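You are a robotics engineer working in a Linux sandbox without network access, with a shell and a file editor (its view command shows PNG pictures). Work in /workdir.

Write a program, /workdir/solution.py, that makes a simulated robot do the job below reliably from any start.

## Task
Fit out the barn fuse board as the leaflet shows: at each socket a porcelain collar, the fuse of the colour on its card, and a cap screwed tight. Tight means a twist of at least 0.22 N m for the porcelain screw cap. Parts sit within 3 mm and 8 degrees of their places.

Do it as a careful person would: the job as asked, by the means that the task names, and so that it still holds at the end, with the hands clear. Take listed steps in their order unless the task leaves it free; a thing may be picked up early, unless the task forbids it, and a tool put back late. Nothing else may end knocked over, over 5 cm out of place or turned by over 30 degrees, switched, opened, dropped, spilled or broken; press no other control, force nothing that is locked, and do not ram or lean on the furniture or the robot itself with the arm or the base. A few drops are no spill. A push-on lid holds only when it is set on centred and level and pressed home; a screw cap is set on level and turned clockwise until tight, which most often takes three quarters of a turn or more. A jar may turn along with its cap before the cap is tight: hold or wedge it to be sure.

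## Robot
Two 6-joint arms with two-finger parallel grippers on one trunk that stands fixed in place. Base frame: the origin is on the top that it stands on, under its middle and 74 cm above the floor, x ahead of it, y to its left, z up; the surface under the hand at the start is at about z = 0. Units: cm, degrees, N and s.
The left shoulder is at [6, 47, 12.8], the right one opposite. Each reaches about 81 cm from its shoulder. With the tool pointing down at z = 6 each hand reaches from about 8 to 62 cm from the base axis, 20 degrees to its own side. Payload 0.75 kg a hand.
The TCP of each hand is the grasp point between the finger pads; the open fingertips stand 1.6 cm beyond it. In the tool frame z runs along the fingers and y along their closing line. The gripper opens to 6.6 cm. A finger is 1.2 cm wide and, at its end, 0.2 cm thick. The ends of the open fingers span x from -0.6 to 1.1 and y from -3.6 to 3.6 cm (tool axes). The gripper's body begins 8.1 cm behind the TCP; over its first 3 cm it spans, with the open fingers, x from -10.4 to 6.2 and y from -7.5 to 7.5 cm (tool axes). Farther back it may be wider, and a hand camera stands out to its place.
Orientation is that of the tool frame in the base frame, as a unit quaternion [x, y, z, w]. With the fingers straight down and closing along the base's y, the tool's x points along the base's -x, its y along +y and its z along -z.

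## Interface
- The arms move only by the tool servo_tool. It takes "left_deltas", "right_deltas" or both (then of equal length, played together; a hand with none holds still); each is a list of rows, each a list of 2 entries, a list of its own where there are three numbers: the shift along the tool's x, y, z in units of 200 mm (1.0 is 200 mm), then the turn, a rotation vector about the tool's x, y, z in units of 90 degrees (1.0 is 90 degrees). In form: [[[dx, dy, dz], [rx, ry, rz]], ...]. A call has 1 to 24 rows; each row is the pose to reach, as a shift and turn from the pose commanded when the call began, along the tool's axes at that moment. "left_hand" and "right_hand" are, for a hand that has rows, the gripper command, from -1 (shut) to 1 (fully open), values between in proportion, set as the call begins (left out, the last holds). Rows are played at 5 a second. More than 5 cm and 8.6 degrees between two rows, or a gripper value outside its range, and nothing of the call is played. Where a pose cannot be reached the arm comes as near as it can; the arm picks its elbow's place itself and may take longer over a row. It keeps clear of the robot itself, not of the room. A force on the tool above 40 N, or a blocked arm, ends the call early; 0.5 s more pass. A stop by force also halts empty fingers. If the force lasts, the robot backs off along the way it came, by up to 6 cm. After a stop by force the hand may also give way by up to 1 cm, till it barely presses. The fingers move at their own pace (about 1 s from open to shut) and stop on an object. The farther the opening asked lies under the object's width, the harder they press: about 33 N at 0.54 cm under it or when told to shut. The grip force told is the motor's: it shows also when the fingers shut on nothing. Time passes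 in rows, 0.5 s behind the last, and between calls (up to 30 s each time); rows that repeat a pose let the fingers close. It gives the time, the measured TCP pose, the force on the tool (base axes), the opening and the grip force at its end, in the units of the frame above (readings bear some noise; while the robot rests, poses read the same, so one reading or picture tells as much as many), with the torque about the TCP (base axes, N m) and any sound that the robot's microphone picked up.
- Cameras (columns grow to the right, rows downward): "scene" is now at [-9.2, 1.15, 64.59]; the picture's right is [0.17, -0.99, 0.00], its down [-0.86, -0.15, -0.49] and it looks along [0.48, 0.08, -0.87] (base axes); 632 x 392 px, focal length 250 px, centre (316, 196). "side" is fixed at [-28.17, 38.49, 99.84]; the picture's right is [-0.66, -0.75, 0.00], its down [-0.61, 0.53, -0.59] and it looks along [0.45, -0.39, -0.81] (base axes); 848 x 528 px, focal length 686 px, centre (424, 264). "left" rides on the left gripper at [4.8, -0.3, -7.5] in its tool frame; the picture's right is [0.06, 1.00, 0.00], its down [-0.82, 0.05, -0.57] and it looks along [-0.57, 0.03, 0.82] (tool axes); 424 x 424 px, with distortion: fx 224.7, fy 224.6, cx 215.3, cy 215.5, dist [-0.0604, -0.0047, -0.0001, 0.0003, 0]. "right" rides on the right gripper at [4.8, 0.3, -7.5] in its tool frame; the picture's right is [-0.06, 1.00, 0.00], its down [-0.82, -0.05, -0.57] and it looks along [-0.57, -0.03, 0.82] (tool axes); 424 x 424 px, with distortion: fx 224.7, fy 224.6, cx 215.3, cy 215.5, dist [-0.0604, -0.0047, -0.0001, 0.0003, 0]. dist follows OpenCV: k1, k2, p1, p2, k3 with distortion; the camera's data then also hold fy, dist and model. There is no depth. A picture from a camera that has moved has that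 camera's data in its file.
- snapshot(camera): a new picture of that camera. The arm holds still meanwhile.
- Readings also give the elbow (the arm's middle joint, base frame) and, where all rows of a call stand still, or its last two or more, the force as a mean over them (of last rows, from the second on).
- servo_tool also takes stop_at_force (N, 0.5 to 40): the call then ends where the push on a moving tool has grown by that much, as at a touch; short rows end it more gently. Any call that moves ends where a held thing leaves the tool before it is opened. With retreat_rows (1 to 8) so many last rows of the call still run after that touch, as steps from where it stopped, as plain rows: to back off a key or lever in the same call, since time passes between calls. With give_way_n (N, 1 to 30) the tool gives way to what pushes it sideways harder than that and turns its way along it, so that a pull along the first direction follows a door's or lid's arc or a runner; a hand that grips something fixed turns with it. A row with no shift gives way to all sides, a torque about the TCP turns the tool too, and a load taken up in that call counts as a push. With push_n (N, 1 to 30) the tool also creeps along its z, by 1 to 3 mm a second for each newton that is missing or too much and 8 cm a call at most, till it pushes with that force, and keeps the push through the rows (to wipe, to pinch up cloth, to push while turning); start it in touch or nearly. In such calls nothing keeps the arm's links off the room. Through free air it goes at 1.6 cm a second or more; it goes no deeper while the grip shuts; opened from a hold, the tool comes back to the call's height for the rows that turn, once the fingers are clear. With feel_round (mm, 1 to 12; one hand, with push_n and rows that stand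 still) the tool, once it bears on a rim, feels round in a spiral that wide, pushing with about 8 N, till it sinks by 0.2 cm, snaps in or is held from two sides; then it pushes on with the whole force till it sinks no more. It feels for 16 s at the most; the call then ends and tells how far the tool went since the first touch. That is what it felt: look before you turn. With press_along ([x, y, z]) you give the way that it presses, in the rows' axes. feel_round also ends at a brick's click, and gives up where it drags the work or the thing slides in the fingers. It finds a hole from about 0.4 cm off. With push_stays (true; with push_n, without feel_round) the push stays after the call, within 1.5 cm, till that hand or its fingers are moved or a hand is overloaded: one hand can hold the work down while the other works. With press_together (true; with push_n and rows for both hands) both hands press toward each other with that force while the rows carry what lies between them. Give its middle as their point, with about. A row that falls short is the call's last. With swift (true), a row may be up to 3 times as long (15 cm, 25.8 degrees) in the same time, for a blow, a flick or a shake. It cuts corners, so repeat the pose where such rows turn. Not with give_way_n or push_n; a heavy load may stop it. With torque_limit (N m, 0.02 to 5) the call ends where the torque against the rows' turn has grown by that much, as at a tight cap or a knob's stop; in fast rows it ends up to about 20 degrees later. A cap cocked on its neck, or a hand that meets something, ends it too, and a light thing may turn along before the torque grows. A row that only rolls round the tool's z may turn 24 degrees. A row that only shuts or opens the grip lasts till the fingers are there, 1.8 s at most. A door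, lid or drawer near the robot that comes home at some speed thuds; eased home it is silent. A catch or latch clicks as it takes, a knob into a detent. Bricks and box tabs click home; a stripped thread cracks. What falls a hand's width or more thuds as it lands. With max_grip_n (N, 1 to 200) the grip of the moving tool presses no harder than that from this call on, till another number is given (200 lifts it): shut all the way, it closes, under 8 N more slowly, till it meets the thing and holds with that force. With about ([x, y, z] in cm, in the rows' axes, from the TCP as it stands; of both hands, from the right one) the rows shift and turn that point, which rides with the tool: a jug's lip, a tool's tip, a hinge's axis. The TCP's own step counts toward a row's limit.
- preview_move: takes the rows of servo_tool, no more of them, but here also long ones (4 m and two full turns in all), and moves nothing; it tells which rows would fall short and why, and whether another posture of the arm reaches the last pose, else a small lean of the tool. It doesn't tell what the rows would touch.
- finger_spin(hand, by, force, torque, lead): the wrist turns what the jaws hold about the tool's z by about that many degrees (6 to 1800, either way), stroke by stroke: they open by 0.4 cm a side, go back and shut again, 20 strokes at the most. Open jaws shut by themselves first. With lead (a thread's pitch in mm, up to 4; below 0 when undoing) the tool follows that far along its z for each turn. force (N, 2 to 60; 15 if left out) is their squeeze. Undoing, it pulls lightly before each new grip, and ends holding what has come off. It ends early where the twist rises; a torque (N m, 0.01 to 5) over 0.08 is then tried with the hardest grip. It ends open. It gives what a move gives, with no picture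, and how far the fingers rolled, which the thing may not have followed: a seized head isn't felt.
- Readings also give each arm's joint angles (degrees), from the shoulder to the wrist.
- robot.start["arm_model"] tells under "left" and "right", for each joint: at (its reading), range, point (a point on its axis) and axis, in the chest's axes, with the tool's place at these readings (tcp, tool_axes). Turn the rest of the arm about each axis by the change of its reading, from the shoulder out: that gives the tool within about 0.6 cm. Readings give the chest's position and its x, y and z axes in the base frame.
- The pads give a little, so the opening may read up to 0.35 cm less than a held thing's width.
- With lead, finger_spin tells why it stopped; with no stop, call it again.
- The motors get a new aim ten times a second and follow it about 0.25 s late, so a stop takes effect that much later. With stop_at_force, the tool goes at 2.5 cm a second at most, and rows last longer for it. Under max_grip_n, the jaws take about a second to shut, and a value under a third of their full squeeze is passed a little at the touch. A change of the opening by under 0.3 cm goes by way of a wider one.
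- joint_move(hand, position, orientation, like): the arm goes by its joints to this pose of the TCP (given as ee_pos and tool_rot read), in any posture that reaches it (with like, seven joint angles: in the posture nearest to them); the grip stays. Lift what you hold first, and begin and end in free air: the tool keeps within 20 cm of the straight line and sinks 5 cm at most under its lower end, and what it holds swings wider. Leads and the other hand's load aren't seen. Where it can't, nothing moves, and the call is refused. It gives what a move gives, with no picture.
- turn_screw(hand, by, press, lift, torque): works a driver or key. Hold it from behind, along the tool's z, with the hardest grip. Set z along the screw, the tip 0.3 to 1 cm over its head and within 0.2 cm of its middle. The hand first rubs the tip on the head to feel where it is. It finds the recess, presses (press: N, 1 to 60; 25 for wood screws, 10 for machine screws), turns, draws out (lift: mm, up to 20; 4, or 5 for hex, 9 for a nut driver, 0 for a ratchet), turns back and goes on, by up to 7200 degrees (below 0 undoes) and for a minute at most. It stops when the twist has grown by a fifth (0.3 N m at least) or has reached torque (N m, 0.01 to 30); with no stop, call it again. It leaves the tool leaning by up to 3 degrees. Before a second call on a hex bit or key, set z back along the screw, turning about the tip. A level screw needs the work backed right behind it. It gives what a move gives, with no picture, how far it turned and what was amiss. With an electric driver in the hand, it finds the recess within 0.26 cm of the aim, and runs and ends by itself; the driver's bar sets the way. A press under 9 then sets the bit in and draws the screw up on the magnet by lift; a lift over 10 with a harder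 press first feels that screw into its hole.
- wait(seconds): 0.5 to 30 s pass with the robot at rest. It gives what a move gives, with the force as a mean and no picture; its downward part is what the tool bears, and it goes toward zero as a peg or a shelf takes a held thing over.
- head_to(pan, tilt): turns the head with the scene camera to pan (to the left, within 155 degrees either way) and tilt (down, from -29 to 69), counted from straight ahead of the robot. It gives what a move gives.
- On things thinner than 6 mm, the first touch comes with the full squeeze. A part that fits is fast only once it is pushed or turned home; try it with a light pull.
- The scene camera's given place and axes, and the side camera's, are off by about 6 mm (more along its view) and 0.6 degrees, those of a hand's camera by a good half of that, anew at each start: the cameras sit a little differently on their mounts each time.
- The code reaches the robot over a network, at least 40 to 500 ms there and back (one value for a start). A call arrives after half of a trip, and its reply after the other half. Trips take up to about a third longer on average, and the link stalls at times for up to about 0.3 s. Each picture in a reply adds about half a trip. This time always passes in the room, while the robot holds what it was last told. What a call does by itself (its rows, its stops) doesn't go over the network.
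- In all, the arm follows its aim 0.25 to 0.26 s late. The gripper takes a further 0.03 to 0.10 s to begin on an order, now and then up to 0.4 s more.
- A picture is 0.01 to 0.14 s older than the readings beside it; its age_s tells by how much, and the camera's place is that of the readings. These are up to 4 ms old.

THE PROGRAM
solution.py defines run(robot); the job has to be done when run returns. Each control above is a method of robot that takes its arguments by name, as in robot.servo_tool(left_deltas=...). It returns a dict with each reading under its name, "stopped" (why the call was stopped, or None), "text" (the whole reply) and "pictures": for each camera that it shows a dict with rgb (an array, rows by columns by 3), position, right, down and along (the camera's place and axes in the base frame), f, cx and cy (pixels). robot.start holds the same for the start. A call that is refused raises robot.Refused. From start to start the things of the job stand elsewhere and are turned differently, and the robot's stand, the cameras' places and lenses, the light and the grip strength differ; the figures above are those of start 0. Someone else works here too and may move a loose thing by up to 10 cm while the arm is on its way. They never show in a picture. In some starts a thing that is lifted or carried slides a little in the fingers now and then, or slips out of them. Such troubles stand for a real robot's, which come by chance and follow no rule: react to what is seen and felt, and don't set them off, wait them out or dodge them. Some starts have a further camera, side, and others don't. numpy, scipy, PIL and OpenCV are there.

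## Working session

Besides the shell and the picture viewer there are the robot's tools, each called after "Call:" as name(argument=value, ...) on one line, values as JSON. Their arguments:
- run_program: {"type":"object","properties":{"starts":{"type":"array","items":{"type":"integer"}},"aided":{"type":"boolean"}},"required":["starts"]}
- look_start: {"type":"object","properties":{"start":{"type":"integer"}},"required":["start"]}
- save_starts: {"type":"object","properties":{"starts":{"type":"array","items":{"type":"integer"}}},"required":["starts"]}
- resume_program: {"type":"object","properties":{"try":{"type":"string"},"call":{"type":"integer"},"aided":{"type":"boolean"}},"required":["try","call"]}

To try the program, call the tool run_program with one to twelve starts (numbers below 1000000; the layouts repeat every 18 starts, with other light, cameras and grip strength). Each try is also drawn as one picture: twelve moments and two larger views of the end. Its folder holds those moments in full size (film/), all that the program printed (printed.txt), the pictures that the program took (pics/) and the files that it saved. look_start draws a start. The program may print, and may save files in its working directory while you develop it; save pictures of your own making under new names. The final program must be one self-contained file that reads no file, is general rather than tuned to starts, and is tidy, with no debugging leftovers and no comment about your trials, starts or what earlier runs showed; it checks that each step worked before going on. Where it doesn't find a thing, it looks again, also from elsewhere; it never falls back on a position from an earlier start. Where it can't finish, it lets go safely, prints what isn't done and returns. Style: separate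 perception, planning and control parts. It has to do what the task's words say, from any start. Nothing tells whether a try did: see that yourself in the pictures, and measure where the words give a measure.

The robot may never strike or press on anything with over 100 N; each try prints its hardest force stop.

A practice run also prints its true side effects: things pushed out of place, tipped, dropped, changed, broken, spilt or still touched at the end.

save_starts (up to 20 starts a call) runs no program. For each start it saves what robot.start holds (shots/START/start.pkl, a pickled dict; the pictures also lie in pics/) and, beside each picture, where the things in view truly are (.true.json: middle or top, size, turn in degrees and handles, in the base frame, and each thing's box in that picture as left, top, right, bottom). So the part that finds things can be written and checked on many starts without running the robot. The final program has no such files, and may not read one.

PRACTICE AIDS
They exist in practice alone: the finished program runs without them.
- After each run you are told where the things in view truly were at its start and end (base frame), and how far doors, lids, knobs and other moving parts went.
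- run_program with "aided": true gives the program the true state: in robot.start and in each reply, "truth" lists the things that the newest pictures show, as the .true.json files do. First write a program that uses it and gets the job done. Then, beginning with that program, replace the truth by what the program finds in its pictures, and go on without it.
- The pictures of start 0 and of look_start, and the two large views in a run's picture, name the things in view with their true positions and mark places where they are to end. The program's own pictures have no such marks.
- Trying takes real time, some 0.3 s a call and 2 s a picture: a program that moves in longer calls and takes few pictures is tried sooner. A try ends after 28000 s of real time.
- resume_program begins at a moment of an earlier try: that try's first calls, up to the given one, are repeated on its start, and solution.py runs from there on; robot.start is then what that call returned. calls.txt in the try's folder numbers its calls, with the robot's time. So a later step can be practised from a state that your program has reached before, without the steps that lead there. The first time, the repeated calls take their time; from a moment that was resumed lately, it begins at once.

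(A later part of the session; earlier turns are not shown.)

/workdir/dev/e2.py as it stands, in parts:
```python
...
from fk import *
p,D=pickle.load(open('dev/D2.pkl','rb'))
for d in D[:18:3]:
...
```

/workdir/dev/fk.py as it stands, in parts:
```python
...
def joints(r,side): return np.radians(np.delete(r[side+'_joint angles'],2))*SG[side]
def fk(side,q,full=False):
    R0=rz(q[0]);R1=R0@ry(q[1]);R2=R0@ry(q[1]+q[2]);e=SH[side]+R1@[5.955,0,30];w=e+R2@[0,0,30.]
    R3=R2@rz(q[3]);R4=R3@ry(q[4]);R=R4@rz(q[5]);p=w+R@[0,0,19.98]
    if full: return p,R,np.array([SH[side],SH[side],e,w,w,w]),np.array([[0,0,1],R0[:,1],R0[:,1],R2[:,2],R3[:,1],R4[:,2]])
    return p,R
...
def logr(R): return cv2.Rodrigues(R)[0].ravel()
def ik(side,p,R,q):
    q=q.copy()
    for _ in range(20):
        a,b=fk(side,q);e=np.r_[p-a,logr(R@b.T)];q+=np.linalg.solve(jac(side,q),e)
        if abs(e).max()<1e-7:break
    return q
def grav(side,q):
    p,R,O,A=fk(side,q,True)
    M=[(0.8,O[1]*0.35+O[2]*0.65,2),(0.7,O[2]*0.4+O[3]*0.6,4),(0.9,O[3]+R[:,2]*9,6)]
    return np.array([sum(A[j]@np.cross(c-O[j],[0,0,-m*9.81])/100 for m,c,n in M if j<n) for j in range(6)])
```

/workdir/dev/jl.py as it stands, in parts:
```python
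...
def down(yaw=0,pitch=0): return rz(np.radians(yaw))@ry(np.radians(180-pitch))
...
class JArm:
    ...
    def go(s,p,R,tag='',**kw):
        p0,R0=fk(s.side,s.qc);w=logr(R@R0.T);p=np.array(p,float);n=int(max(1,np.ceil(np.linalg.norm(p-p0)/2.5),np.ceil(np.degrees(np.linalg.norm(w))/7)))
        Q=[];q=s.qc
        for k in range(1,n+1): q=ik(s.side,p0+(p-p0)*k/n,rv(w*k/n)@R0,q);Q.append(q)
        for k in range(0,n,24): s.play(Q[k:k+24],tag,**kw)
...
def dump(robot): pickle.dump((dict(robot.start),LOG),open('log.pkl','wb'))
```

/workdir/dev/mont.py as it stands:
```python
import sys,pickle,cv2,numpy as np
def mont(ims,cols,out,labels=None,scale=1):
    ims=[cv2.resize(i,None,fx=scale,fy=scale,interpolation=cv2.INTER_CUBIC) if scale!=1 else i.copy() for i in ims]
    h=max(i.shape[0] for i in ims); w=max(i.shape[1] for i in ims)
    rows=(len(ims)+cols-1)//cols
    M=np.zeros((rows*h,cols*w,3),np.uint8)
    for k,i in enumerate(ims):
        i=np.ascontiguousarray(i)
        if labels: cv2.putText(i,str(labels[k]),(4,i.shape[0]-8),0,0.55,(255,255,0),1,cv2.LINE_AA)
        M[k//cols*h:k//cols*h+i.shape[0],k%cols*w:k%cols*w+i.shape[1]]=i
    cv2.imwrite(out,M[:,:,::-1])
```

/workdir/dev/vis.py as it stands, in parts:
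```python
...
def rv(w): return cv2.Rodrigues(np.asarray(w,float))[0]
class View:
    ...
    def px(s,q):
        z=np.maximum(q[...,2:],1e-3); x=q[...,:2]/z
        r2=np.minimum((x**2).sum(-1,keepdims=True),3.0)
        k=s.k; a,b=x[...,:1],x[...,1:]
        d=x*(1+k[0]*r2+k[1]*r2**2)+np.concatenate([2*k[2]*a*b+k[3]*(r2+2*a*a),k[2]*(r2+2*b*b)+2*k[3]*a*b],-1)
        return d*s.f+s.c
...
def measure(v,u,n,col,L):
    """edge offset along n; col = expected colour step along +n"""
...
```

View /workdir/v/a.png

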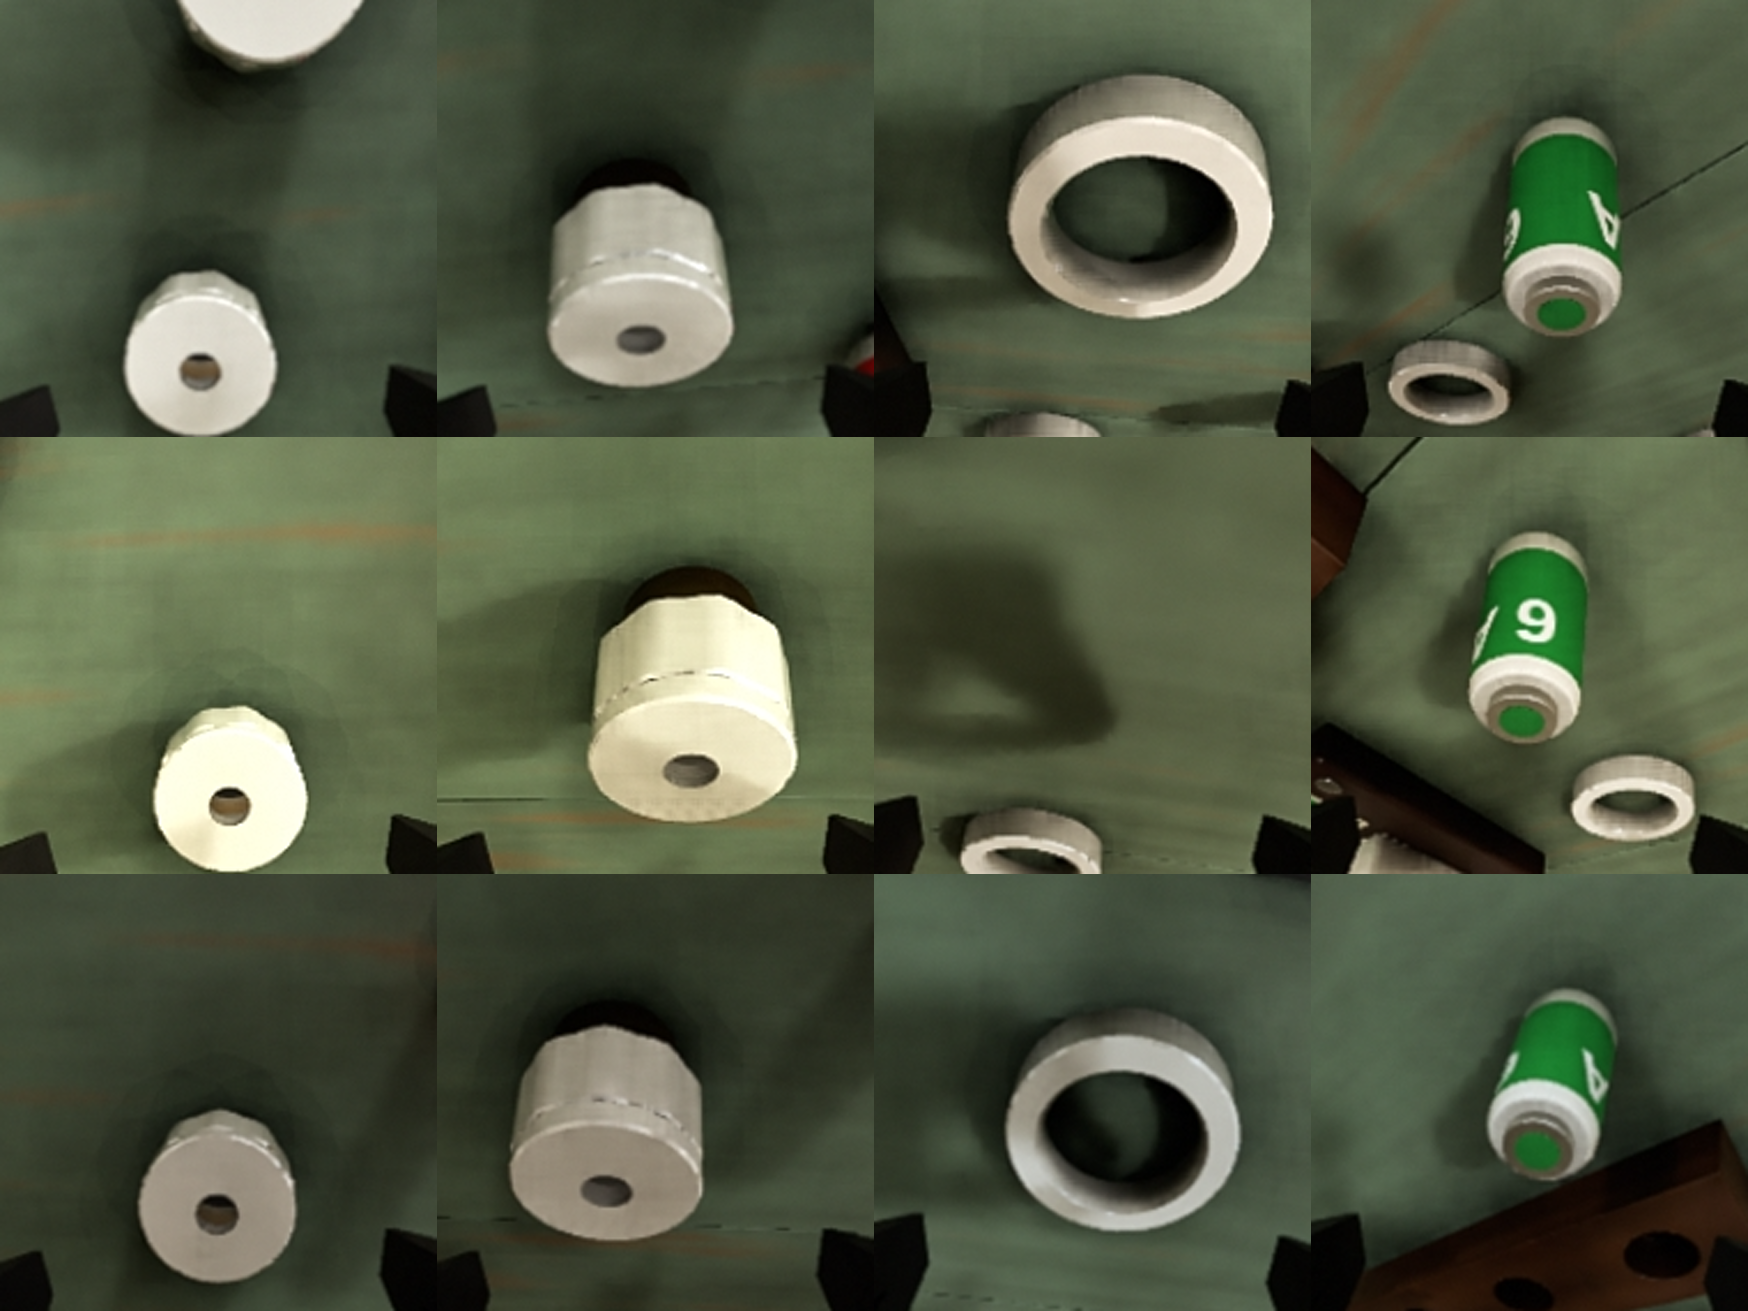

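```bash
cd /workdir; cat > dev/parts_cal.py <<'E'
import sys; sys.path.insert(0,'/workdir/dev')
from fk import *
from mont import mont
W=np.ones(3)/3**.5
CH=np.array([-.5,1,-.5])/1.22
# feature: kind, z(,z1), r, step outward
def feats(kind,p):
    if kind=='collar':
        return [('far',1.1,2.35,-W),('near',p['z0'],p['r0'],-W),('side',(0.2,0.9),2.35,-W),('near',p['z1'],p['r1'],W),('far',p['z2'],p['r2'],W)]
    if kind=='cap':
        return [('far',p['zt'],1.75,-W),('side',(1.6,3.2),p['rs'],-W),('near',p['zb'],p['rs'],-W),('all',3.5,p['rw'],W),('near',0,p['rk'],W)]
    if kind=='fuse':
        return [('side',(1.4,3.5),1.1,-CH),('near',p['z1'],1.1,CH),('near',p['z0'],1.1,-CH),('all',5.0,p['rd'],-CH),('near',p['zb'],1.08,-W),('far',p['zs'],p['rs'],-W)]
P0={'collar':dict(z0=0,r0=2.35,z1=1.1,r1=1.65,z2=1.1,r2=1.65),'cap':dict(zt=3.45,rs=1.7,zb=1.3,rw=.45,rk=1.4),'fuse':dict(z1=4.0,z0=1.0,rd=.42,zb=.4,zs=4.3,rs=1.05)}
def model(kind,p,eye):
    az=np.arctan2(eye[1],eye[0]);d=np.hypot(*eye[:2]);P=[];T=[];C=[];K=[]
    for j,(k,z,r,c) in enumerate(feats(kind,p)):
        h=np.arccos(min(r/d,1))
        if k=='side':
            for s in (1,-1):
                a=az+s*h;zz=np.linspace(*z,8);P.append(np.c_[np.full(8,r*np.cos(a)),np.full(8,r*np.sin(a)),zz]);T.append(np.tile([0,0,s],(8,1)));C.append(np.tile(c,(8,1)));K+=[j]*8
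            continue
        a=az+{'near':np.linspace(-h,h,20)*0.88,'far':np.pi+np.linspace(-1,1,24)*(np.pi-h)*.95,'all':np.linspace(0,6.283,16,endpoint=False)}[k]
        P.append(np.c_[r*np.cos(a),r*np.sin(a),np.full(len(a),z)]);T.append(np.c_[-np.sin(a),np.cos(a),0*a]);C.append(np.tile(c,(len(a),1)));K+=[j]*len(a)
    return np.vstack(P),np.vstack(T),np.vstack(C),np.array(K)
def cam(d,x): R=rv(np.r_[np.radians(x[3:5]),0]);return R.T@d['v'].R,R.T@(d['v'].t-d['o']-x[:3])
def obs(d,p,L):
    v=d['v'];R,t=cam(d,d['x']);P,T,C,K=model(d['kind'],p,t);u=v.px((P-t)@R);e=v.px((P+0.01*T-t)@R)-u;e/=np.linalg.norm(e,axis=1,keepdims=True);n=np.stack([-e[:,1],e[:,0]],1)
    idx=np.nonzero((u>5).all(1)&(u<418).all(1))[0]
    if not len(idx): return idx,u[idx],n[idx]
    off,st=measure(v,u[idx],n[idx],C[idx],L);ok=st>7
    return idx[ok],(u[idx]+off[:,None]*n[idx])[ok],n[idx][ok]
def res(d,p,x):
    R,t=cam(d,x);i,m,n=d['ob'];return ((d['v'].px((model(d['kind'],p,t)[0][i]-t)@R)-m)*n).sum(1)
def search(d,p):
    v=d['v'];im=cv2.GaussianBlur(v.im,(0,0),2);gx=cv2.Sobel(im,-1,1,0)/8;gy=cv2.Sobel(im,-1,0,1)/8;best=(-1,None)
    for dz in (-.7,0,.7):
      R,t=cam(d,np.array([0,0,dz,0,0]));P,T,C,K=model(d['kind'],p,t)
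      G=np.array([(a,b,0) for a in np.arange(-3,3,.15) for b in np.arange(-3,3,.15)])
      u=v.px((P+G[:,None]-t)@R);e=v.px((P+G[:,None]+.01*T-t)@R)-u;e/=np.linalg.norm(e,axis=2,keepdims=True);ui=np.clip(u.round().astype(int),0,423)
      g=(gx[ui[...,1],ui[...,0]]*C).sum(-1)*-e[...,1]+(gy[ui[...,1],ui[...,0]]*C).sum(-1)*e[...,0]
      s=np.clip(g,-6,6).mean(1)
      if s.max()>best[0]: best=(s.max(),np.r_[G[s.argmax()]+[0,0,dz],0,0])
    return best
if __name__=='__main__':
  ims=[]
  for kind,ks,nm in (('collar',range(23,27),'collar'),('cap',range(12,16),'cap'),('fuse',range(27,31),'green')):
    D=[];p=dict(P0[kind]);names=list(p)
    for st in (0,2,8,11):
        s,L=pickle.load(open(f'runs/004_start{st}/log.pkl','rb'))
        for k in ks:
            v=View(L[k]['pic']['pictures'][L[k]['side']]);T=[t for t in L[k]['pic']['truth'] if nm in t['name']]
            if not T: continue
            t=min(T,key=lambda t:np.linalg.norm(np.array(t['centre'][:2])-L[k]['cp'][:2]))
            if np.linalg.norm(np.array(t['centre'][:2])-L[k]['cp'][:2])>3: continue
            d=dict(v=v,kind=kind,o=np.r_[t['centre'][:2],0],st=st,k=k);sc,d['x']=search(d,p)
            if sc>2.2: D.append(d)
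    for L in (6,4,3,2,2,2):
        for d in D: d['ob']=obs(d,p,L)
        for it in range(4):
            n=len(names);N=n+5*len(D);H=np.eye(N)*1e-3;g=np.zeros(N);al=[]
            for k,d in enumerate(D):
                f=lambda x:res(d,dict(zip(names,x[:n])),x[n:]);x=np.r_[[p[a] for a in names],d['x']];r=f(x);J=np.array([(f(x+1e-4*e)-r)/1e-4 for e in np.eye(n+5)]).T;w=1/(1+(r/(L/3))**2)
                ix=np.r_[:n,n+5*k:n+5*k+5];H[np.ix_(ix,ix)]+=J.T@(w[:,None]*J);g[ix]+=J.T@(w*r);al.append(r)
                pr=np.array([0,0,0,.05,.05]);H[ix[n:],ix[n:]]+=pr;g[ix[n:]]+=pr*d['x']
            H[range(n),range(n)]+=30;g[:n]+=30*np.array([p[a]-P0[kind][a] for a in names])
            dx=-np.linalg.solve(H,g);p={a:p[a]+dx[i] for i,a in enumerate(names)}
            for k,d in enumerate(D): d['x']=d['x']+dx[n+5*k:n+5*k+5]
    print(kind,{a:round(float(b),3) for a,b in p.items()},np.median(abs(np.concatenate(al))))
    for d in D: print('  ',d['st'],d['k'],d['x'],len(d['ob'][0]))
    for d in D[1:8:2]:
        v=d['v'];R,t=cam(d,d['x']);u=v.px((model(kind,p,t)[0]-t)@R);im=cv2.resize(v.rgb,None,fx=3,fy=3,interpolation=cv2.INTER_CUBIC)
        for a in u: cv2.circle(im,tuple(((a+.5)*24-4).astype(int)),10,(255,0,255),-1,cv2.LINE_AA,3)
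        c=np.clip((u.mean(0)*3).astype(int),200,1070);ims.append(im[c[1]-200:c[1]+200,c[0]-200:c[0]+200])
  mont(ims,4,'v/a.png')
E
python dev/parts_cal.py
```

```text
collar {'z0': 0.021, 'r0': 2.307, 'z1': 1.051, 'r1': 1.707, 'z2': 0.857, 'r2': 1.67} 0.33229377013052797
   0 23 [-0.538 -0.12   1.222  0.718 -1.236] 104
   0 24 [-0.205  0.026  0.462 -2.293 -3.057] 97
   0 25 [-0.619  0.419  0.235  0.409  0.38 ] 99
   0 26 [-0.49  -0.072  0.697  0.222 -0.609] 102
   2 23 [ 0.201  1.529 -0.107 -0.707 -2.269] 102
   8 23 [-1.356 -0.281  0.372 -2.413  3.211] 99
   8 24 [-0.741  0.097  0.295 -3.768  3.488] 93
   8 25 [-0.39   1.559 -0.208  1.894  2.744] 96
   8 26 [-1.378 -0.302  0.434 -1.414  3.198] 98
   11 23 [-0.218  0.949 -0.267 -1.967 -0.118] 103
   11 24 [-0.323  0.488  0.156 -1.464 -2.889] 95
   11 25 [-0.308  0.315  0.183  2.793 -0.744] 101
   11 26 [-0.412  0.903  0.685  1.679  2.129] 104
cap {'zt': 3.427, 'rs': 1.76, 'zb': 1.411, 'rw': 0.466, 'rk': 1.299} 0.21884392108246875
   0 12 [ 0.926 -0.476  0.194 -0.131 -6.461] 83
   0 13 [ 0.479 -0.448  0.138 -2.272 -0.664] 76
   0 14 [ 0.797 -0.111  0.363 -1.239 -2.883] 95
   0 15 [ 0.951 -0.46   0.28   0.79  -6.597] 84
   2 12 [ 0.596  0.324  0.599  0.372 -1.542] 75
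   2 13 [ 0.397  0.276  0.441  0.493 -1.386] 79
   2 14 [-0.309  0.738  0.519  2.243 -1.642] 95
   2 15 [ 0.607  0.342  0.632  0.391 -1.147] 78
   8 12 [ 0.137 -0.214  0.594  2.025 -2.048] 84
   8 13 [ 0.046 -0.316  0.467 -1.346 -0.3  ] 76
   8 14 [ 0.077 -0.177  0.492 -0.812 -1.717] 94
   8 15 [ 0.239 -0.331  0.677  0.703 -4.23 ] 94
   11 12 [-0.485  0.748  0.545  3.133 -2.352] 89
   11 13 [-0.406  0.344  0.257  3.109  0.362] 78
   11 14 [-0.33  -0.55  -0.126  2.882 -0.185] 91
   11 15 [-0.647  0.922  0.511  5.122  0.356] 80
fuse {'z1': 4.429, 'z0': 1.392, 'rd': 0.424, 'zb': 0.755, 'zs': 4.519, 'rs': 1.061} 0.20970708515931924
   0 27 [ 0.062 -0.335  0.581 -1.372 -0.555] 92
   0 28 [ 0.131 -0.152  0.624 -1.862 -0.904] 94
   0 29 [ 0.408  0.182  0.559 -3.29  -3.71 ] 106
   0 30 [ 0.038 -0.293  0.678 -1.695 -0.309] 89
   2 27 [ 1.191  1.341 -0.127  4.038 -3.3  ] 94
   2 28 [ 0.823  0.828 -0.038  3.135 -3.455] 99
   2 29 [ 0.002 -0.041 -0.293  0.251 -4.188] 108
   2 30 [ 1.222  1.344 -0.207  4.349 -3.319] 94
   8 27 [-1.761  0.311  0.401 -1.215  3.397] 84
   8 28 [-1.231  0.384  0.315 -1.211  2.471] 103
   8 29 [ 0.003  1.522 -0.254  0.334 -2.295] 111
   8 30 [-1.797  0.316  0.439 -1.435  3.582] 84
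   11 27 [ 0.103  0.633 -0.106 -0.312  0.403] 84
   11 28 [ 0.111  0.613  0.21   0.507 -1.557] 85
   11 29 [ 0.104  0.313 -0.018 -0.981 -4.19 ] 106
   11 30 [ 0.163  0.681  0.262 -0.33   0.183] 85
```

View /workdir/v/a.png

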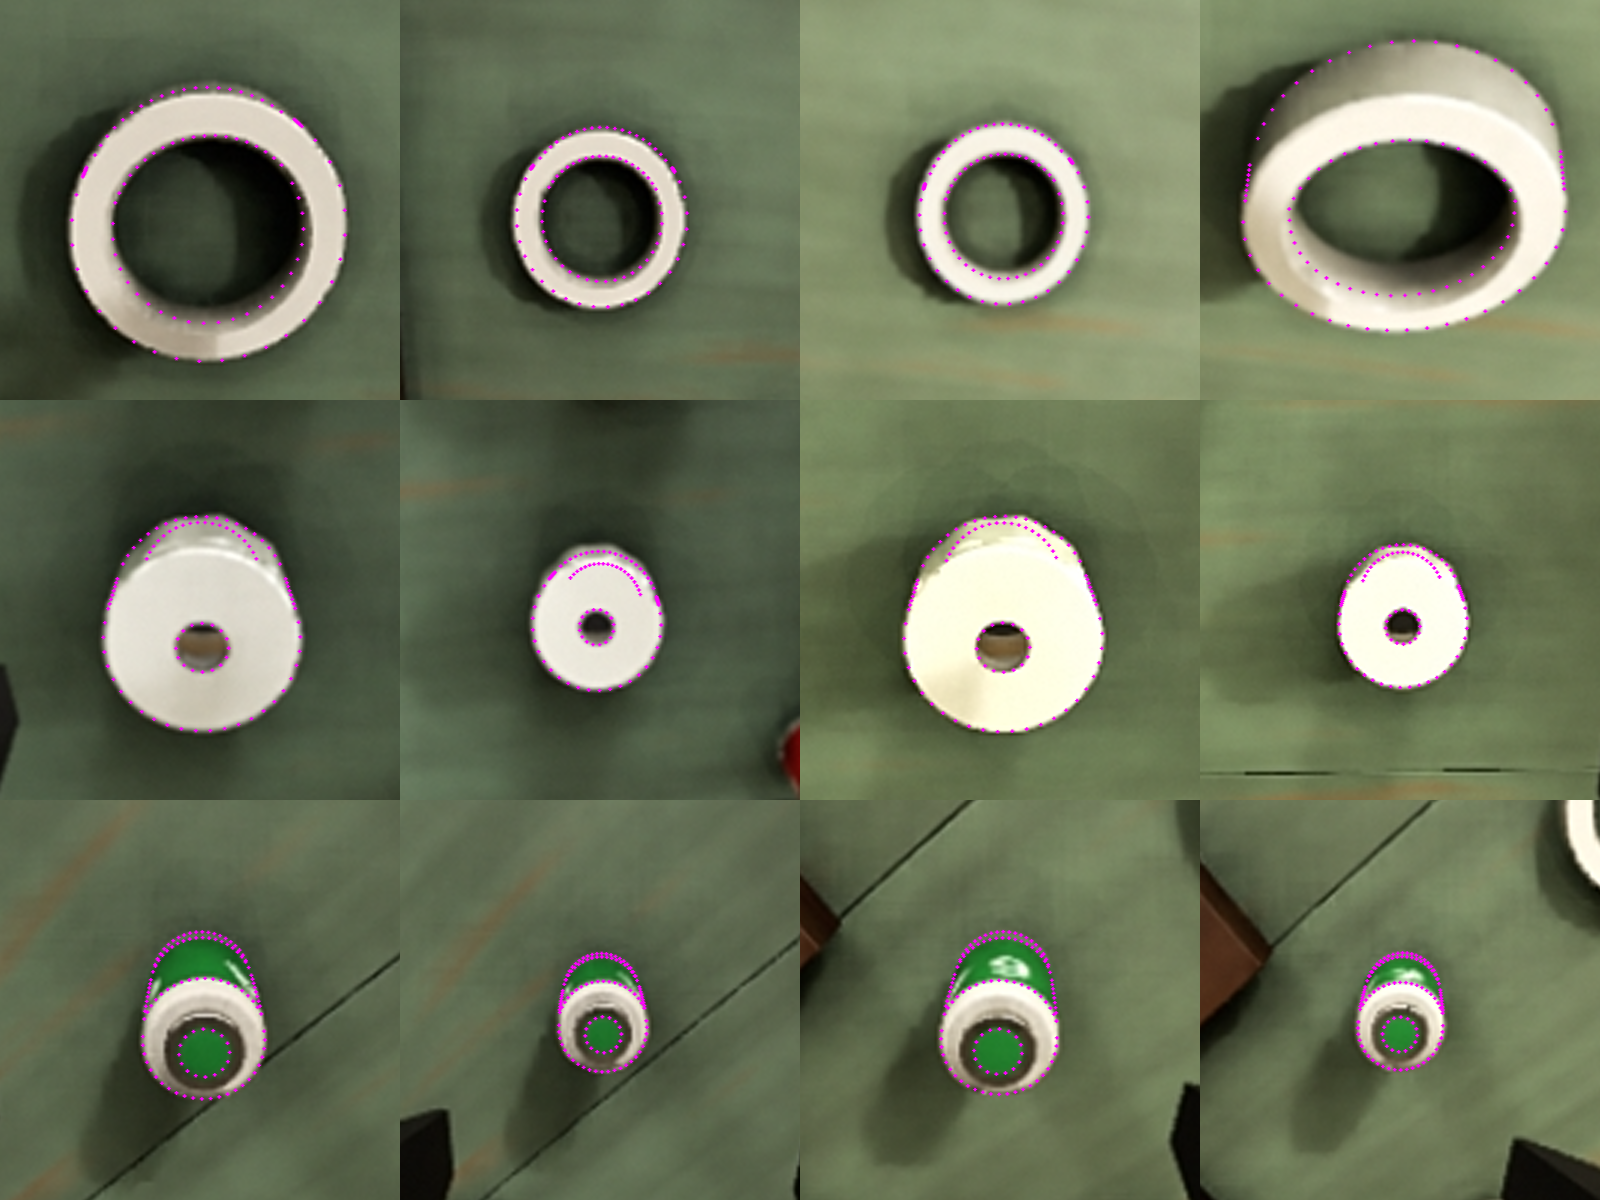

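```bash
cd /workdir; cat solution.py; cat > /tmp/a.py <<'E'
import sys; sys.path.insert(0,'/workdir/dev')
from fk import *
np.set_printoptions(precision=2)
s,L=pickle.load(open('runs/006_start1/log.pkl','rb'))
print(len(L))
for e in L[:62]: print(e['tag'],len(e['Q']),np.degrees(e['Q'][-1]-L[2]['Q'][-1]),np.degrees(e['Q'][-1]-e['q']))
print(L[3]['r']['text'])
E
python /tmp/a.py
```

```text
import sys; sys.path.insert(0,'/workdir/dev')
from jl import *
def run(robot):
    a=JArm(robot,'right')
    st=np.radians([0.1,0.3,-0.25,0.15,0.15,0.15])
    for p in ([27,-7,16],[22,-25,16]):
        a.go(p,down(0),'go');q0=a.qc.copy()
        a.wait(1);a.wait(3);a.wait(6)
        for k in list(range(1,11))+list(range(9,-5,-1)): a.play([q0+st*k],'stair')
        a.wait(2);a.wait(4)
        for k in (8,0,8,0): a.play([q0+st*k],'step'); a.wait(1)
        for k in (7,-7):
            a.play([q0+st*k],'step')
            a.play([q0+st*x*np.sign(k) for x in (-5,-5,4.5,4.5,-4,-4,3,3,-2,-2,1,0)],'dither')
    dump(robot)
84
go 4 [0. 0. 0. 0. 0. 0.] [-0.31 -1.11  0.68 -0.04 -0.52 -0.04]
wait 1 [0. 0. 0. 0. 0. 0.] [-0.26 -0.94  0.31 -0.06 -0.33 -0.01]
wait 1 [0. 0. 0. 0. 0. 0.] [-0.23 -0.86  0.25 -0.04 -0.31  0.  ]
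wait 1 [0. 0. 0. 0. 0. 0.] [-0.2  -0.73  0.16 -0.02 -0.28  0.02]
stair 1 [ 0.1   0.3  -0.25  0.15  0.15  0.15] [-0.15 -0.41 -0.09  0.19 -0.08  0.14]
stair 1 [ 0.2  0.6 -0.5  0.3  0.3  0.3] [-0.05 -0.11 -0.35  0.15  0.14 -0.03]
stair 1 [ 0.3   0.9  -0.75  0.45  0.45  0.45] [ 0.06  0.21 -0.6   0.26  0.32 -0.03]
stair 1 [ 0.4  1.2 -1.   0.6  0.6  0.6] [ 0.09  0.51 -0.84  0.36  0.57 -0.01]
stair 1 [ 0.5   1.5  -1.25  0.75  0.75  0.75] [ 0.2   0.63 -0.62  0.07  0.21  0.06]
stair 1 [ 0.6  1.8 -1.5  0.9  0.9  0.9] [ 0.14  0.88 -0.91  0.15  0.41  0.14]
stair 1 [ 0.7   2.1  -1.75  1.05  1.05  1.05] [ 0.18  0.87 -1.04  0.02  0.56  0.22]
stair 1 [ 0.8  2.4 -2.   1.2  1.2  1.2] [ 0.22  0.87 -1.13  0.18  0.68  0.29]
stair 1 [ 0.9   2.7  -2.25  1.35  1.35  1.35] [ 0.07  0.71 -0.87  0.04  0.51  0.17]
stair 1 [ 1.   3.  -2.5  1.5  1.5  1.5] [ 0.18  0.9  -1.07  0.08  0.65  0.28]
stair 1 [ 0.9   2.7  -2.25  1.35  1.35  1.35] [ 0.13  0.61 -0.66 -0.1   0.43  0.15]
stair 1 [ 0.8  2.4 -2.   1.2  1.2  1.2] [-0.01  0.27 -0.38 -0.03  0.28  0.03]
stair 1 [ 0.7   2.1  -1.75  1.05  1.05  1.05] [-0.11 -0.02 -0.11  0.02 -0.   -0.13]
stair 1 [ 0.6  1.8 -1.5  0.9  0.9  0.9] [-0.21 -0.32  0.14 -0.08 -0.14 -0.28]
stair 1 [ 0.5   1.5  -1.25  0.75  0.75  0.75] [-0.17 -0.63  0.22 -0.22 -0.03 -0.21]
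stair 1 [ 0.4  1.2 -1.   0.6  0.6  0.6] [-0.27 -0.93  0.08 -0.02  0.07 -0.32]
stair 1 [ 0.3   0.9  -0.75  0.45  0.45  0.45] [-0.28 -1.2   0.32 -0.15 -0.07 -0.43]
stair 1 [ 0.2  0.6 -0.5  0.3  0.3  0.3] [-0.32 -0.68  0.02 -0.25  0.11 -0.02]
stair 1 [ 0.1   0.3  -0.25  0.15  0.15  0.15] [-0.12 -1.07  0.36 -0.38 -0.09  0.13]
stair 1 [0. 0. 0. 0. 0. 0.] [-0.22 -0.83  0.14 -0.18 -0.03  0.02]
stair 1 [-0.1  -0.3   0.25 -0.15 -0.15 -0.15] [-0.15 -0.93  0.24 -0.24 -0.18 -0.  ]
stair 1 [-0.2 -0.6  0.5 -0.3 -0.3 -0.3] [-0.31 -0.92  0.11 -0.01 -0.07 -0.16]
stair 1 [-0.3  -0.9   0.75 -0.45 -0.45 -0.45] [-0.1  -0.77  0.17 -0.18 -0.03  0.  ]
stair 1 [-0.4 -1.2  1.  -0.6 -0.6 -0.6] [-0.15 -0.75  0.22 -0.25 -0.04 -0.08]
wait 1 [-0.4 -1.2  1.  -0.6 -0.6 -0.6] [-0.13 -0.69  0.15 -0.25 -0.05 -0.01]
wait 1 [-0.4 -1.2  1.  -0.6 -0.6 -0.6] [-0.06 -0.59  0.04 -0.25 -0.04 -0.04]
step 1 [ 0.8  2.4 -2.   1.2  1.2  1.2] [ 0.1   0.89 -0.85  0.23  0.41  0.38]
wait 1 [ 0.8  2.4 -2.   1.2  1.2  1.2] [ 0.12  0.7  -0.64  0.14  0.37  0.4 ]
step 1 [0. 0. 0. 0. 0. 0.] [-0.14 -0.73  0.14 -0.26 -0.28 -0.38]
wait 1 [0. 0. 0. 0. 0. 0.] [-0.11 -0.46 -0.22 -0.25 -0.07 -0.3 ]
step 1 [ 0.8  2.4 -2.   1.2  1.2  1.2] [ 0.24  1.22 -1.32  0.1   0.46  0.52]
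wait 1 [ 0.8  2.4 -2.   1.2  1.2  1.2] [ 0.23  1.21 -1.25  0.07  0.48  0.51]
step 1 [0. 0. 0. 0. 0. 0.] [-0.21 -0.41 -0.16 -0.28 -0.23 -0.4 ]
wait 1 [0. 0. 0. 0. 0. 0.] [-0.13 -0.57 -0.11  0.03 -0.22 -0.01]
step 1 [ 0.7   2.1  -1.75  1.05  1.05  1.05] [-0.03  0.78 -0.84  0.3   0.17  0.1 ]
dither 12 [0. 0. 0. 0. 0. 0.] [-0.06 -0.08 -0.19 -0.06  0.12  0.08]
step 1 [-0.7  -2.1   1.75 -1.05 -1.05 -1.05] [-0.28 -0.92  0.63  0.02 -0.5  -0.16]
dither 12 [0. 0. 0. 0. 0. 0.] [-0.07 -0.11  0.18  0.11  0.    0.02]
go 8 [ -8.33 -33.67  41.59   0.    -7.92  -8.33] [-0.23 -0.12  0.47  0.01 -0.04 -0.07]
wait 1 [ -8.33 -33.67  41.59   0.    -7.92  -8.33] [-0.16 -0.02  0.22  0.01 -0.08  0.07]
wait 1 [ -8.33 -33.67  41.59   0.    -7.92  -8.33] [-0.11  0.09  0.08 -0.03 -0.05  0.1 ]
wait 1 [ -8.33 -33.67  41.59   0.    -7.92  -8.33] [-0.11  0.22 -0.04 -0.08 -0.05  0.05]
stair 1 [ -8.23 -33.37  41.34   0.15  -7.77  -8.18] [-0.01  0.53 -0.3   0.07  0.09  0.2 ]
stair 1 [ -8.13 -33.07  41.09   0.3   -7.62  -8.03] [ 0.01  0.83 -0.54 -0.21  0.28  0.36]
stair 1 [ -8.03 -32.77  40.84   0.45  -7.47  -7.88] [ 0.11  1.15 -0.84 -0.15  0.43  0.09]
stair 1 [ -7.93 -32.47  40.59   0.6   -7.32  -7.73] [ 0.16  0.84 -0.73 -0.19  0.38  0.13]
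stair 1 [ -7.83 -32.17  40.34   0.75  -7.17  -7.58] [ 0.28  0.71 -0.77 -0.08  0.46  0.3 ]
stair 1 [ -7.73 -31.87  40.09   0.9   -7.02  -7.43] [ 0.29  0.81 -0.89 -0.05  0.4   0.37]
stair 1 [ -7.63 -31.57  39.84   1.05  -6.87  -7.28] [ 0.22  0.88 -0.97  0.07  0.58  0.34]
stair 1 [ -7.53 -31.27  39.59   1.2   -6.72  -7.13] [ 0.17  1.17 -1.17  0.22  0.75  0.25]
stair 1 [ -7.43 -30.97  39.34   1.35  -6.57  -6.98] [ 0.26  1.02 -0.98  0.16  0.45  0.42]
stair 1 [ -7.33 -30.67  39.09   1.5   -6.42  -6.83] [ 0.11  1.02 -1.03 -0.07  0.57  0.34]
stair 1 [ -7.43 -30.97  39.34   1.35  -6.57  -6.98] [ 0.15  0.59 -0.68 -0.35  0.38  0.54]
stair 1 [ -7.53 -31.27  39.59   1.2   -6.72  -7.13] [ 0.08  0.27 -0.4  -0.14  0.21  0.15]
stair 1 [ -7.63 -31.57  39.84   1.05  -6.87  -7.28] [-0.01  0.18 -0.24 -0.25  0.12 -0.01]
stair 1 [ -7.73 -31.87  40.09   0.9   -7.02  -7.43] [-0.11 -0.07 -0.01 -0.35  0.02 -0.16]
stair 1 [ -7.83 -32.17  40.34   0.75  -7.17  -7.58] [-0.21 -0.19  0.04 -0.43 -0.01 -0.21]
stair 1 [ -7.93 -32.47  40.59   0.6   -7.32  -7.73] [-0.19  0.05 -0.18 -0.28  0.32  0.04]
clock: 14.1
left_ee_pos: [31.69, 27.28, 25.38]
left_tool_rot: [0.002, 1.0, 0.004, -0.005]
left_contact_force: [0.3, 0.7, -0.5]
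left_mean force: [-0.44, 0.3, -0.58]
left_ft_torque: [-0.05, -0.09, -0.02]
left_opening: 6.6
left_grip_force: 0.1
left_joint angles: [37.5, -6.1, 0.0, 92.2, 0.0, 94.8, 37.3]
left_elbow: [8.27, 45.55, 43.44]
right_ee_pos: [26.86, -6.91, 15.51]
right_tool_rot: [-0.002, 1.0, -0.007, -0.004]
right_contact_force: [3.1, 4.9, 0.9]
right_mean force: [3.0, 6.42, 0.62]
right_ft_torque: [-0.06, 0.09, 0.0]
right_opening: 6.59
right_grip_force: 0.1
right_joint angles: [62.5, 19.7, 0.0, 77.2, 0.0, 84.0, 62.3]
right_elbow: [13.32, -33.01, 39.28]
chest position: [-0.01, -0.01, 12.81]
chest axes: [[1.0, 0.0, 0.0], [0.0, 1.0, 0.0], [0.0, 0.0, 1.0]]
head pan, tilt: [4.7, 50.4]
```

```bash
cd /workdir; cat >> dev/fing.py <<'E'
pickle.dump({(k//2,d['side']):d['x'] for k,d in enumerate(D)},open('dev/mounts.pkl','wb'))
E
python dev/fing.py >/dev/null; cat > dev/e4.py <<'E'
import sys; sys.path.insert(0,'/workdir/dev')
from fk import *
import parts_cal as pc
p,D=pickle.load(open('dev/D2.pkl','rb'));FM=pickle.load(open('dev/mounts.pkl','rb'))
M={'left':(np.array([[0.0606,-0.8161,-0.5747],[0.9982,0.0495,0.035],[0,-0.5758,0.8176]]),np.array([4.80,-0.30,-7.49])),'right':(np.array([[-0.0593,-0.8163,-0.5746],[0.9982,-0.0482,-0.0345],[0,-0.5756,0.8177]]),np.array([4.80,0.29,-7.49]))}
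G=sorted({(d['st'],d['e']['side']) for d in D})
def prep(d):
    side=d['e']['side'];v=d['v'];R=v.R@M[side][0].T;t=v.t-R@M[side][1]
    d['q']=ik(side,t,R,joints(d['e']['r'],side));d['g']=grav(side,d['q']);d['G']=G.index((d['st'],side))
for d in D: prep(d)
PP={'collar':dict(z0=0.02,r0=2.31,z1=1.05,r1=1.707,z2=.857,r2=1.67),'cap':dict(zt=3.427,rs=1.76,zb=1.41,rw=.466,rk=1.3),'fuse':dict(z1=4.43,z0=1.39,rd=.424,zb=.755,zs=4.52,rs=1.06)}
E=[]
for kind,ks,nm in (('collar',range(23,27),'collar'),('cap',range(12,16),'cap'),('fuse',range(27,31),'green')):
    for st in (0,2,8,11):
        s,L=pickle.load(open(f'runs/004_start{st}/log.pkl','rb'))
        for k in ks:
            v=View(L[k]['pic']['pictures'][L[k]['side']]);T=[t for t in L[k]['pic']['truth'] if nm in t['name']]
            if not T: continue
            t=min(T,key=lambda t:np.linalg.norm(np.array(t['centre'][:2])-L[k]['cp'][:2]))
            if np.linalg.norm(np.array(t['centre'][:2])-L[k]['cp'][:2])>3: continue
            d=dict(v=v,kind=kind,o=np.r_[t['centre'][:2],0],st=st,k=k,e=L[k]);sc,d['x']=pc.search(d,PP[kind])
            if sc<2.2: continue
            for l in (6,4,3,2):
                d['ob']=pc.obs(d,PP[kind],l);d['x']=least_squares(lambda x:np.r_[pc.res(d,PP[kind],x),x[3:]*.2],d['x'],loss='cauchy',f_scale=l/3).x
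            h={'collar':1,'cap':3.3,'fuse':4.5}[kind];Rp=rv(np.r_[np.radians(d['x'][3:]),0])
            d['c']=v.R.T@(d['o']+d['x'][:3]+Rp[:,2]*h-v.t);d['w']=d['o']+[0,0,h];d['a']=v.R.T@Rp[:,2];prep(d);E.append(d)
def camp(d,x):
    k=x[4:10];y=x[10:].reshape(len(G),-1)[d['G']];side=d['e']['side']
    a,R=fk(side,d['q']+np.radians(y[:6]+k*d['g']));return R@rv(np.radians(y[6:9]))@M[side][0],a+R@(M[side][1]+y[9:12])
def res(x,show=False):
    s,o,k=x[0],x[1:4],x[4:10];X=x[10:].reshape(len(G),-1);out=[]
    for d in D:
        Rc,t=camp(d,x);tm=(d['t']-[0,0,p['zb']])*s+o+d['o'];c=np.array([0,0,12.])
        e=np.r_[(t+Rc@c)-(tm+d['R']@c),np.degrees(logr(Rc@d['R'].T))];out+=list(e/[.05,.05,.05,.2,.2,.2])
    if show: print(np.array(out).reshape(-1,6).std(0)*[.05,.05,.05,.2,.2,.2])
    for d in E:
        Rc,t=camp(d,x);e=t+Rc@d['c']-d['w'];out+=list(e/[.1,.1,.25])
        if show: print(d['kind'],d['st'],d['k'],e,np.degrees(Rc@d['a'])[:2],np.linalg.norm(d['c']).round(1))
    X0=np.array([np.r_[np.zeros(6),FM[g]] for g in G])
    out+=list(((X-X0)/([3]*6+[0.2]*3+[0.04]*3)).ravel())+list(k/3)
    return np.array(out)
r=least_squares(res,np.r_[1.16,0,0,1.5,np.zeros(6+12*len(G))],loss='soft_l1')
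np.set_printoptions(precision=2)
res(r.x,True);print(r.x[0]*p['pitch'],r.x[:10]);print(r.x[10:].reshape(len(G),-1)[:,:12])
E
python dev/e4.py
```

```text
[0.05 0.05 0.03 0.15 0.25 0.07]
collar 0 23 [-0.13  0.02  0.75] [-0.59 -2.87] 19.4
collar 0 24 [ 0.05  0.04 -0.08] [-4.09  0.81] 12.0
collar 0 25 [-0.09  0.1  -0.01] [-0.04 -0.45] 10.4
collar 0 26 [-0.24  0.04  1.03] [ 0.09 -4.32] 19.2
collar 2 23 [-0.47 -0.2   0.94] [-0.85  2.53] 20.1
collar 8 23 [0.18 0.03 0.41] [-0.81 -3.57] 20.2
collar 8 24 [ 0.27 -0.01  0.05] [0.71 1.47] 12.5
collar 8 25 [ 0.12 -0.11  0.01] [0.78 0.22] 11.2
collar 8 26 [0.24 0.02 0.16] [-0.62 -4.15] 20.3
collar 11 23 [-0.19 -0.05  0.42] [-1.97  3.7 ] 20.4
collar 11 24 [-0.08  0.01 -0.03] [-3.    2.37] 12.5
collar 11 25 [-0.23  0.01  0.02] [ 0.13 -0.71] 11.3
collar 11 26 [-0.11 -0.08  0.37] [0.58 2.75] 20.5
cap 0 12 [-0.04  0.07  0.09] [-5.87 -1.18] 18.3
cap 0 13 [-0.02  0.01  0.11] [0.01 0.7 ] 12.3
cap 0 14 [-0.02 -0.13 -0.02] [-1.47  0.05] 10.3
cap 0 15 [-0.05  0.07  0.22] [-6.16 -2.24] 19.3
cap 2 12 [-0.08 -0.01  0.4 ] [0.37 0.6 ] 17.9
cap 2 13 [-0.05  0.    0.2 ] [0.21 0.31] 12.2
cap 2 14 [-0.15  0.    0.11] [-1.28  0.45] 9.2
cap 2 15 [-0.1  -0.01  0.43] [0.  0.2] 19.4
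cap 8 12 [-0.02 -0.03  0.14] [-2.14 -3.02] 17.7
cap 8 13 [-0.03 -0.04  0.05] [-0.42  0.25] 12.2
cap 8 14 [-0.19  0.02 -0.06] [-1.2   0.22] 9.8
cap 8 15 [-0.04 -0.04  0.23] [-4.37 -1.36] 19.3
cap 11 12 [ 0.17 -0.05  0.33] [-3.41 -0.67] 17.9
cap 11 13 [ 0.32 -0.05 -0.1 ] [-5.8   2.62] 12.2
cap 11 14 [0.11 0.07 0.04] [-1.2   0.26] 10.0
cap 11 15 [ 0.17 -0.04  0.4 ] [-0.73 -1.34] 19.2
fuse 0 27 [ 0.04 -0.1   0.  ] [-1.02  0.23] 16.9
fuse 0 28 [ 0.03 -0.01  0.05] [-1.31  0.82] 12.0
fuse 0 29 [0.02 0.17 0.05] [-3.44  2.68] 9.9
fuse 0 30 [ 0.03 -0.03  0.09] [-0.78  0.54] 17.0
fuse 2 27 [-0.09 -0.14 -0.3 ] [-0.68  0.17] 17.7
fuse 2 28 [-0.13 -0.04 -0.11] [-1.12  0.77] 12.7
fuse 2 29 [-0.11  0.21 -0.19] [-3.45  2.35] 10.7
fuse 2 30 [-0.08 -0.16 -0.4 ] [-0.72 -0.19] 17.8
fuse 8 27 [0.03 0.02 0.33] [-0.19  0.39] 17.1
fuse 8 28 [0.03 0.   0.25] [-0.81  0.47] 12.0
fuse 8 29 [-0.14  0.13  0.36] [-3.2  2.3] 10.2
fuse 8 30 [0.02 0.06 0.35] [-0.06  0.56] 16.9
fuse 11 27 [-0.02 -0.2  -0.23] [1.88 1.68] 18.1
fuse 11 28 [ 0.02 -0.11  0.09] [-0.1   0.72] 12.8
fuse 11 29 [ 0.   -0.    0.02] [-2.37  2.46] 10.7
fuse 11 30 [ 0.02 -0.14  0.14] [1.95 1.83] 17.5
7.379650176640287 [ 1.16  0.59  0.01  1.71  0.   -0.03  0.14 -0.45 -0.25  0.  ]
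[[-0.01  0.21 -0.18  0.82 -0.22 -1.5  -0.39  0.11  0.41 -0.19 -0.31  0.39]
 [-0.14 -0.19  0.25  1.56 -1.27  0.1  -0.07 -0.05  0.38  0.12  0.01 -0.1 ]
 [ 2.13 -0.63  0.51 -5.35 -0.68  2.26 -0.01  0.08 -0.08 -0.06  0.07 -0.04]
 [-0.66  1.09 -1.37  0.62  1.6  -2.14  0.41 -0.01 -0.11  0.29  0.1   0.08]
 [-1.44  1.29 -1.21  3.91 -0.79 -5.39 -0.01  0.12 -0.09 -0.08 -0.09 -0.03]
 [-0.26  0.35 -0.16  0.55 -1.04 -0.77 -0.05  0.06  0.47  0.19  0.09  0.15]
 [ 0.83  0.24 -0.27 -1.83 -0.31 -1.16  0.51 -0.25 -0.15 -0.43 -0.04  0.06]
 [ 1.15  1.19 -1.12 -3.38 -0.38 -2.3  -0.06 -0.11  0.22 -0.04  0.15 -0.18]]
```

```bash
cd /workdir; cat > solution.py <<'E'
import sys; sys.path.insert(0,'/workdir/dev')
from jl import *
def run(robot):
    A={s:JArm(robot,s) for s in ('left','right')}
    A['left'].go([27,47,24],down(0));A['right'].go([27,-47,24],down(0))
    P=[]
    for pan,tilt in ((0,62),(0,69),(22,58),(-22,58)):
        r=robot.head_to(pan=pan,tilt=tilt)
        P.append(r['pictures']['scene'] if r.get('pictures') and 'scene' in r['pictures'] else robot.snapshot(camera='scene')['pictures']['scene'])
    print(list(r.keys()),list(r.get('pictures',{})))
    pickle.dump((dict(robot.start),P),open('scene.pkl','wb'))
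    import os
    if not os.getcwd().endswith('start4'): return
    a=A['left'];p0,R0=fk('left',a.qc);out=[]
    def prev(poses):
        t=robot.preview_move(left_deltas=[[list(R0.T@(np.array(p,float)-p0)/20),list(logr(R0.T@R)/(np.pi/2))] for p,R in poses])
        return t['text']
    def ray(tag,p,d,R,n=22):
        p=np.array(p,float);t=prev([(p+np.array(d)*k,R) for k in range(n)]);out.append((tag,t));
    ray('reach z8',[60,47,8],[.25,0,0],down(0))
    ray('reach z8 p30',[71,47,8],[.25,0,0],down(0,30))
    for z in (4,14):
      for yaw in (0,-90,-135):
        ray(f'mast z{z} yaw{yaw}',[0,24,z],[0,-1,0],down(yaw))
      ray(f'mastx z{z}',[22,2,z],[-1,0,0],down(0))
    ray('base',[36,47,4],[-1,0,0],down(0))
    ray('base90',[36,47,4],[-1,0,0],down(90))
    ray('basey',[6,17,4],[0,1,0],down(-90))
    ray('low',[36,47,3],[0,0,-.25],down(0))
    open('prev.txt','w').write('\n'.join(f'{a}: {b}' for a,b in out))
E
```

```text
(no output)
```

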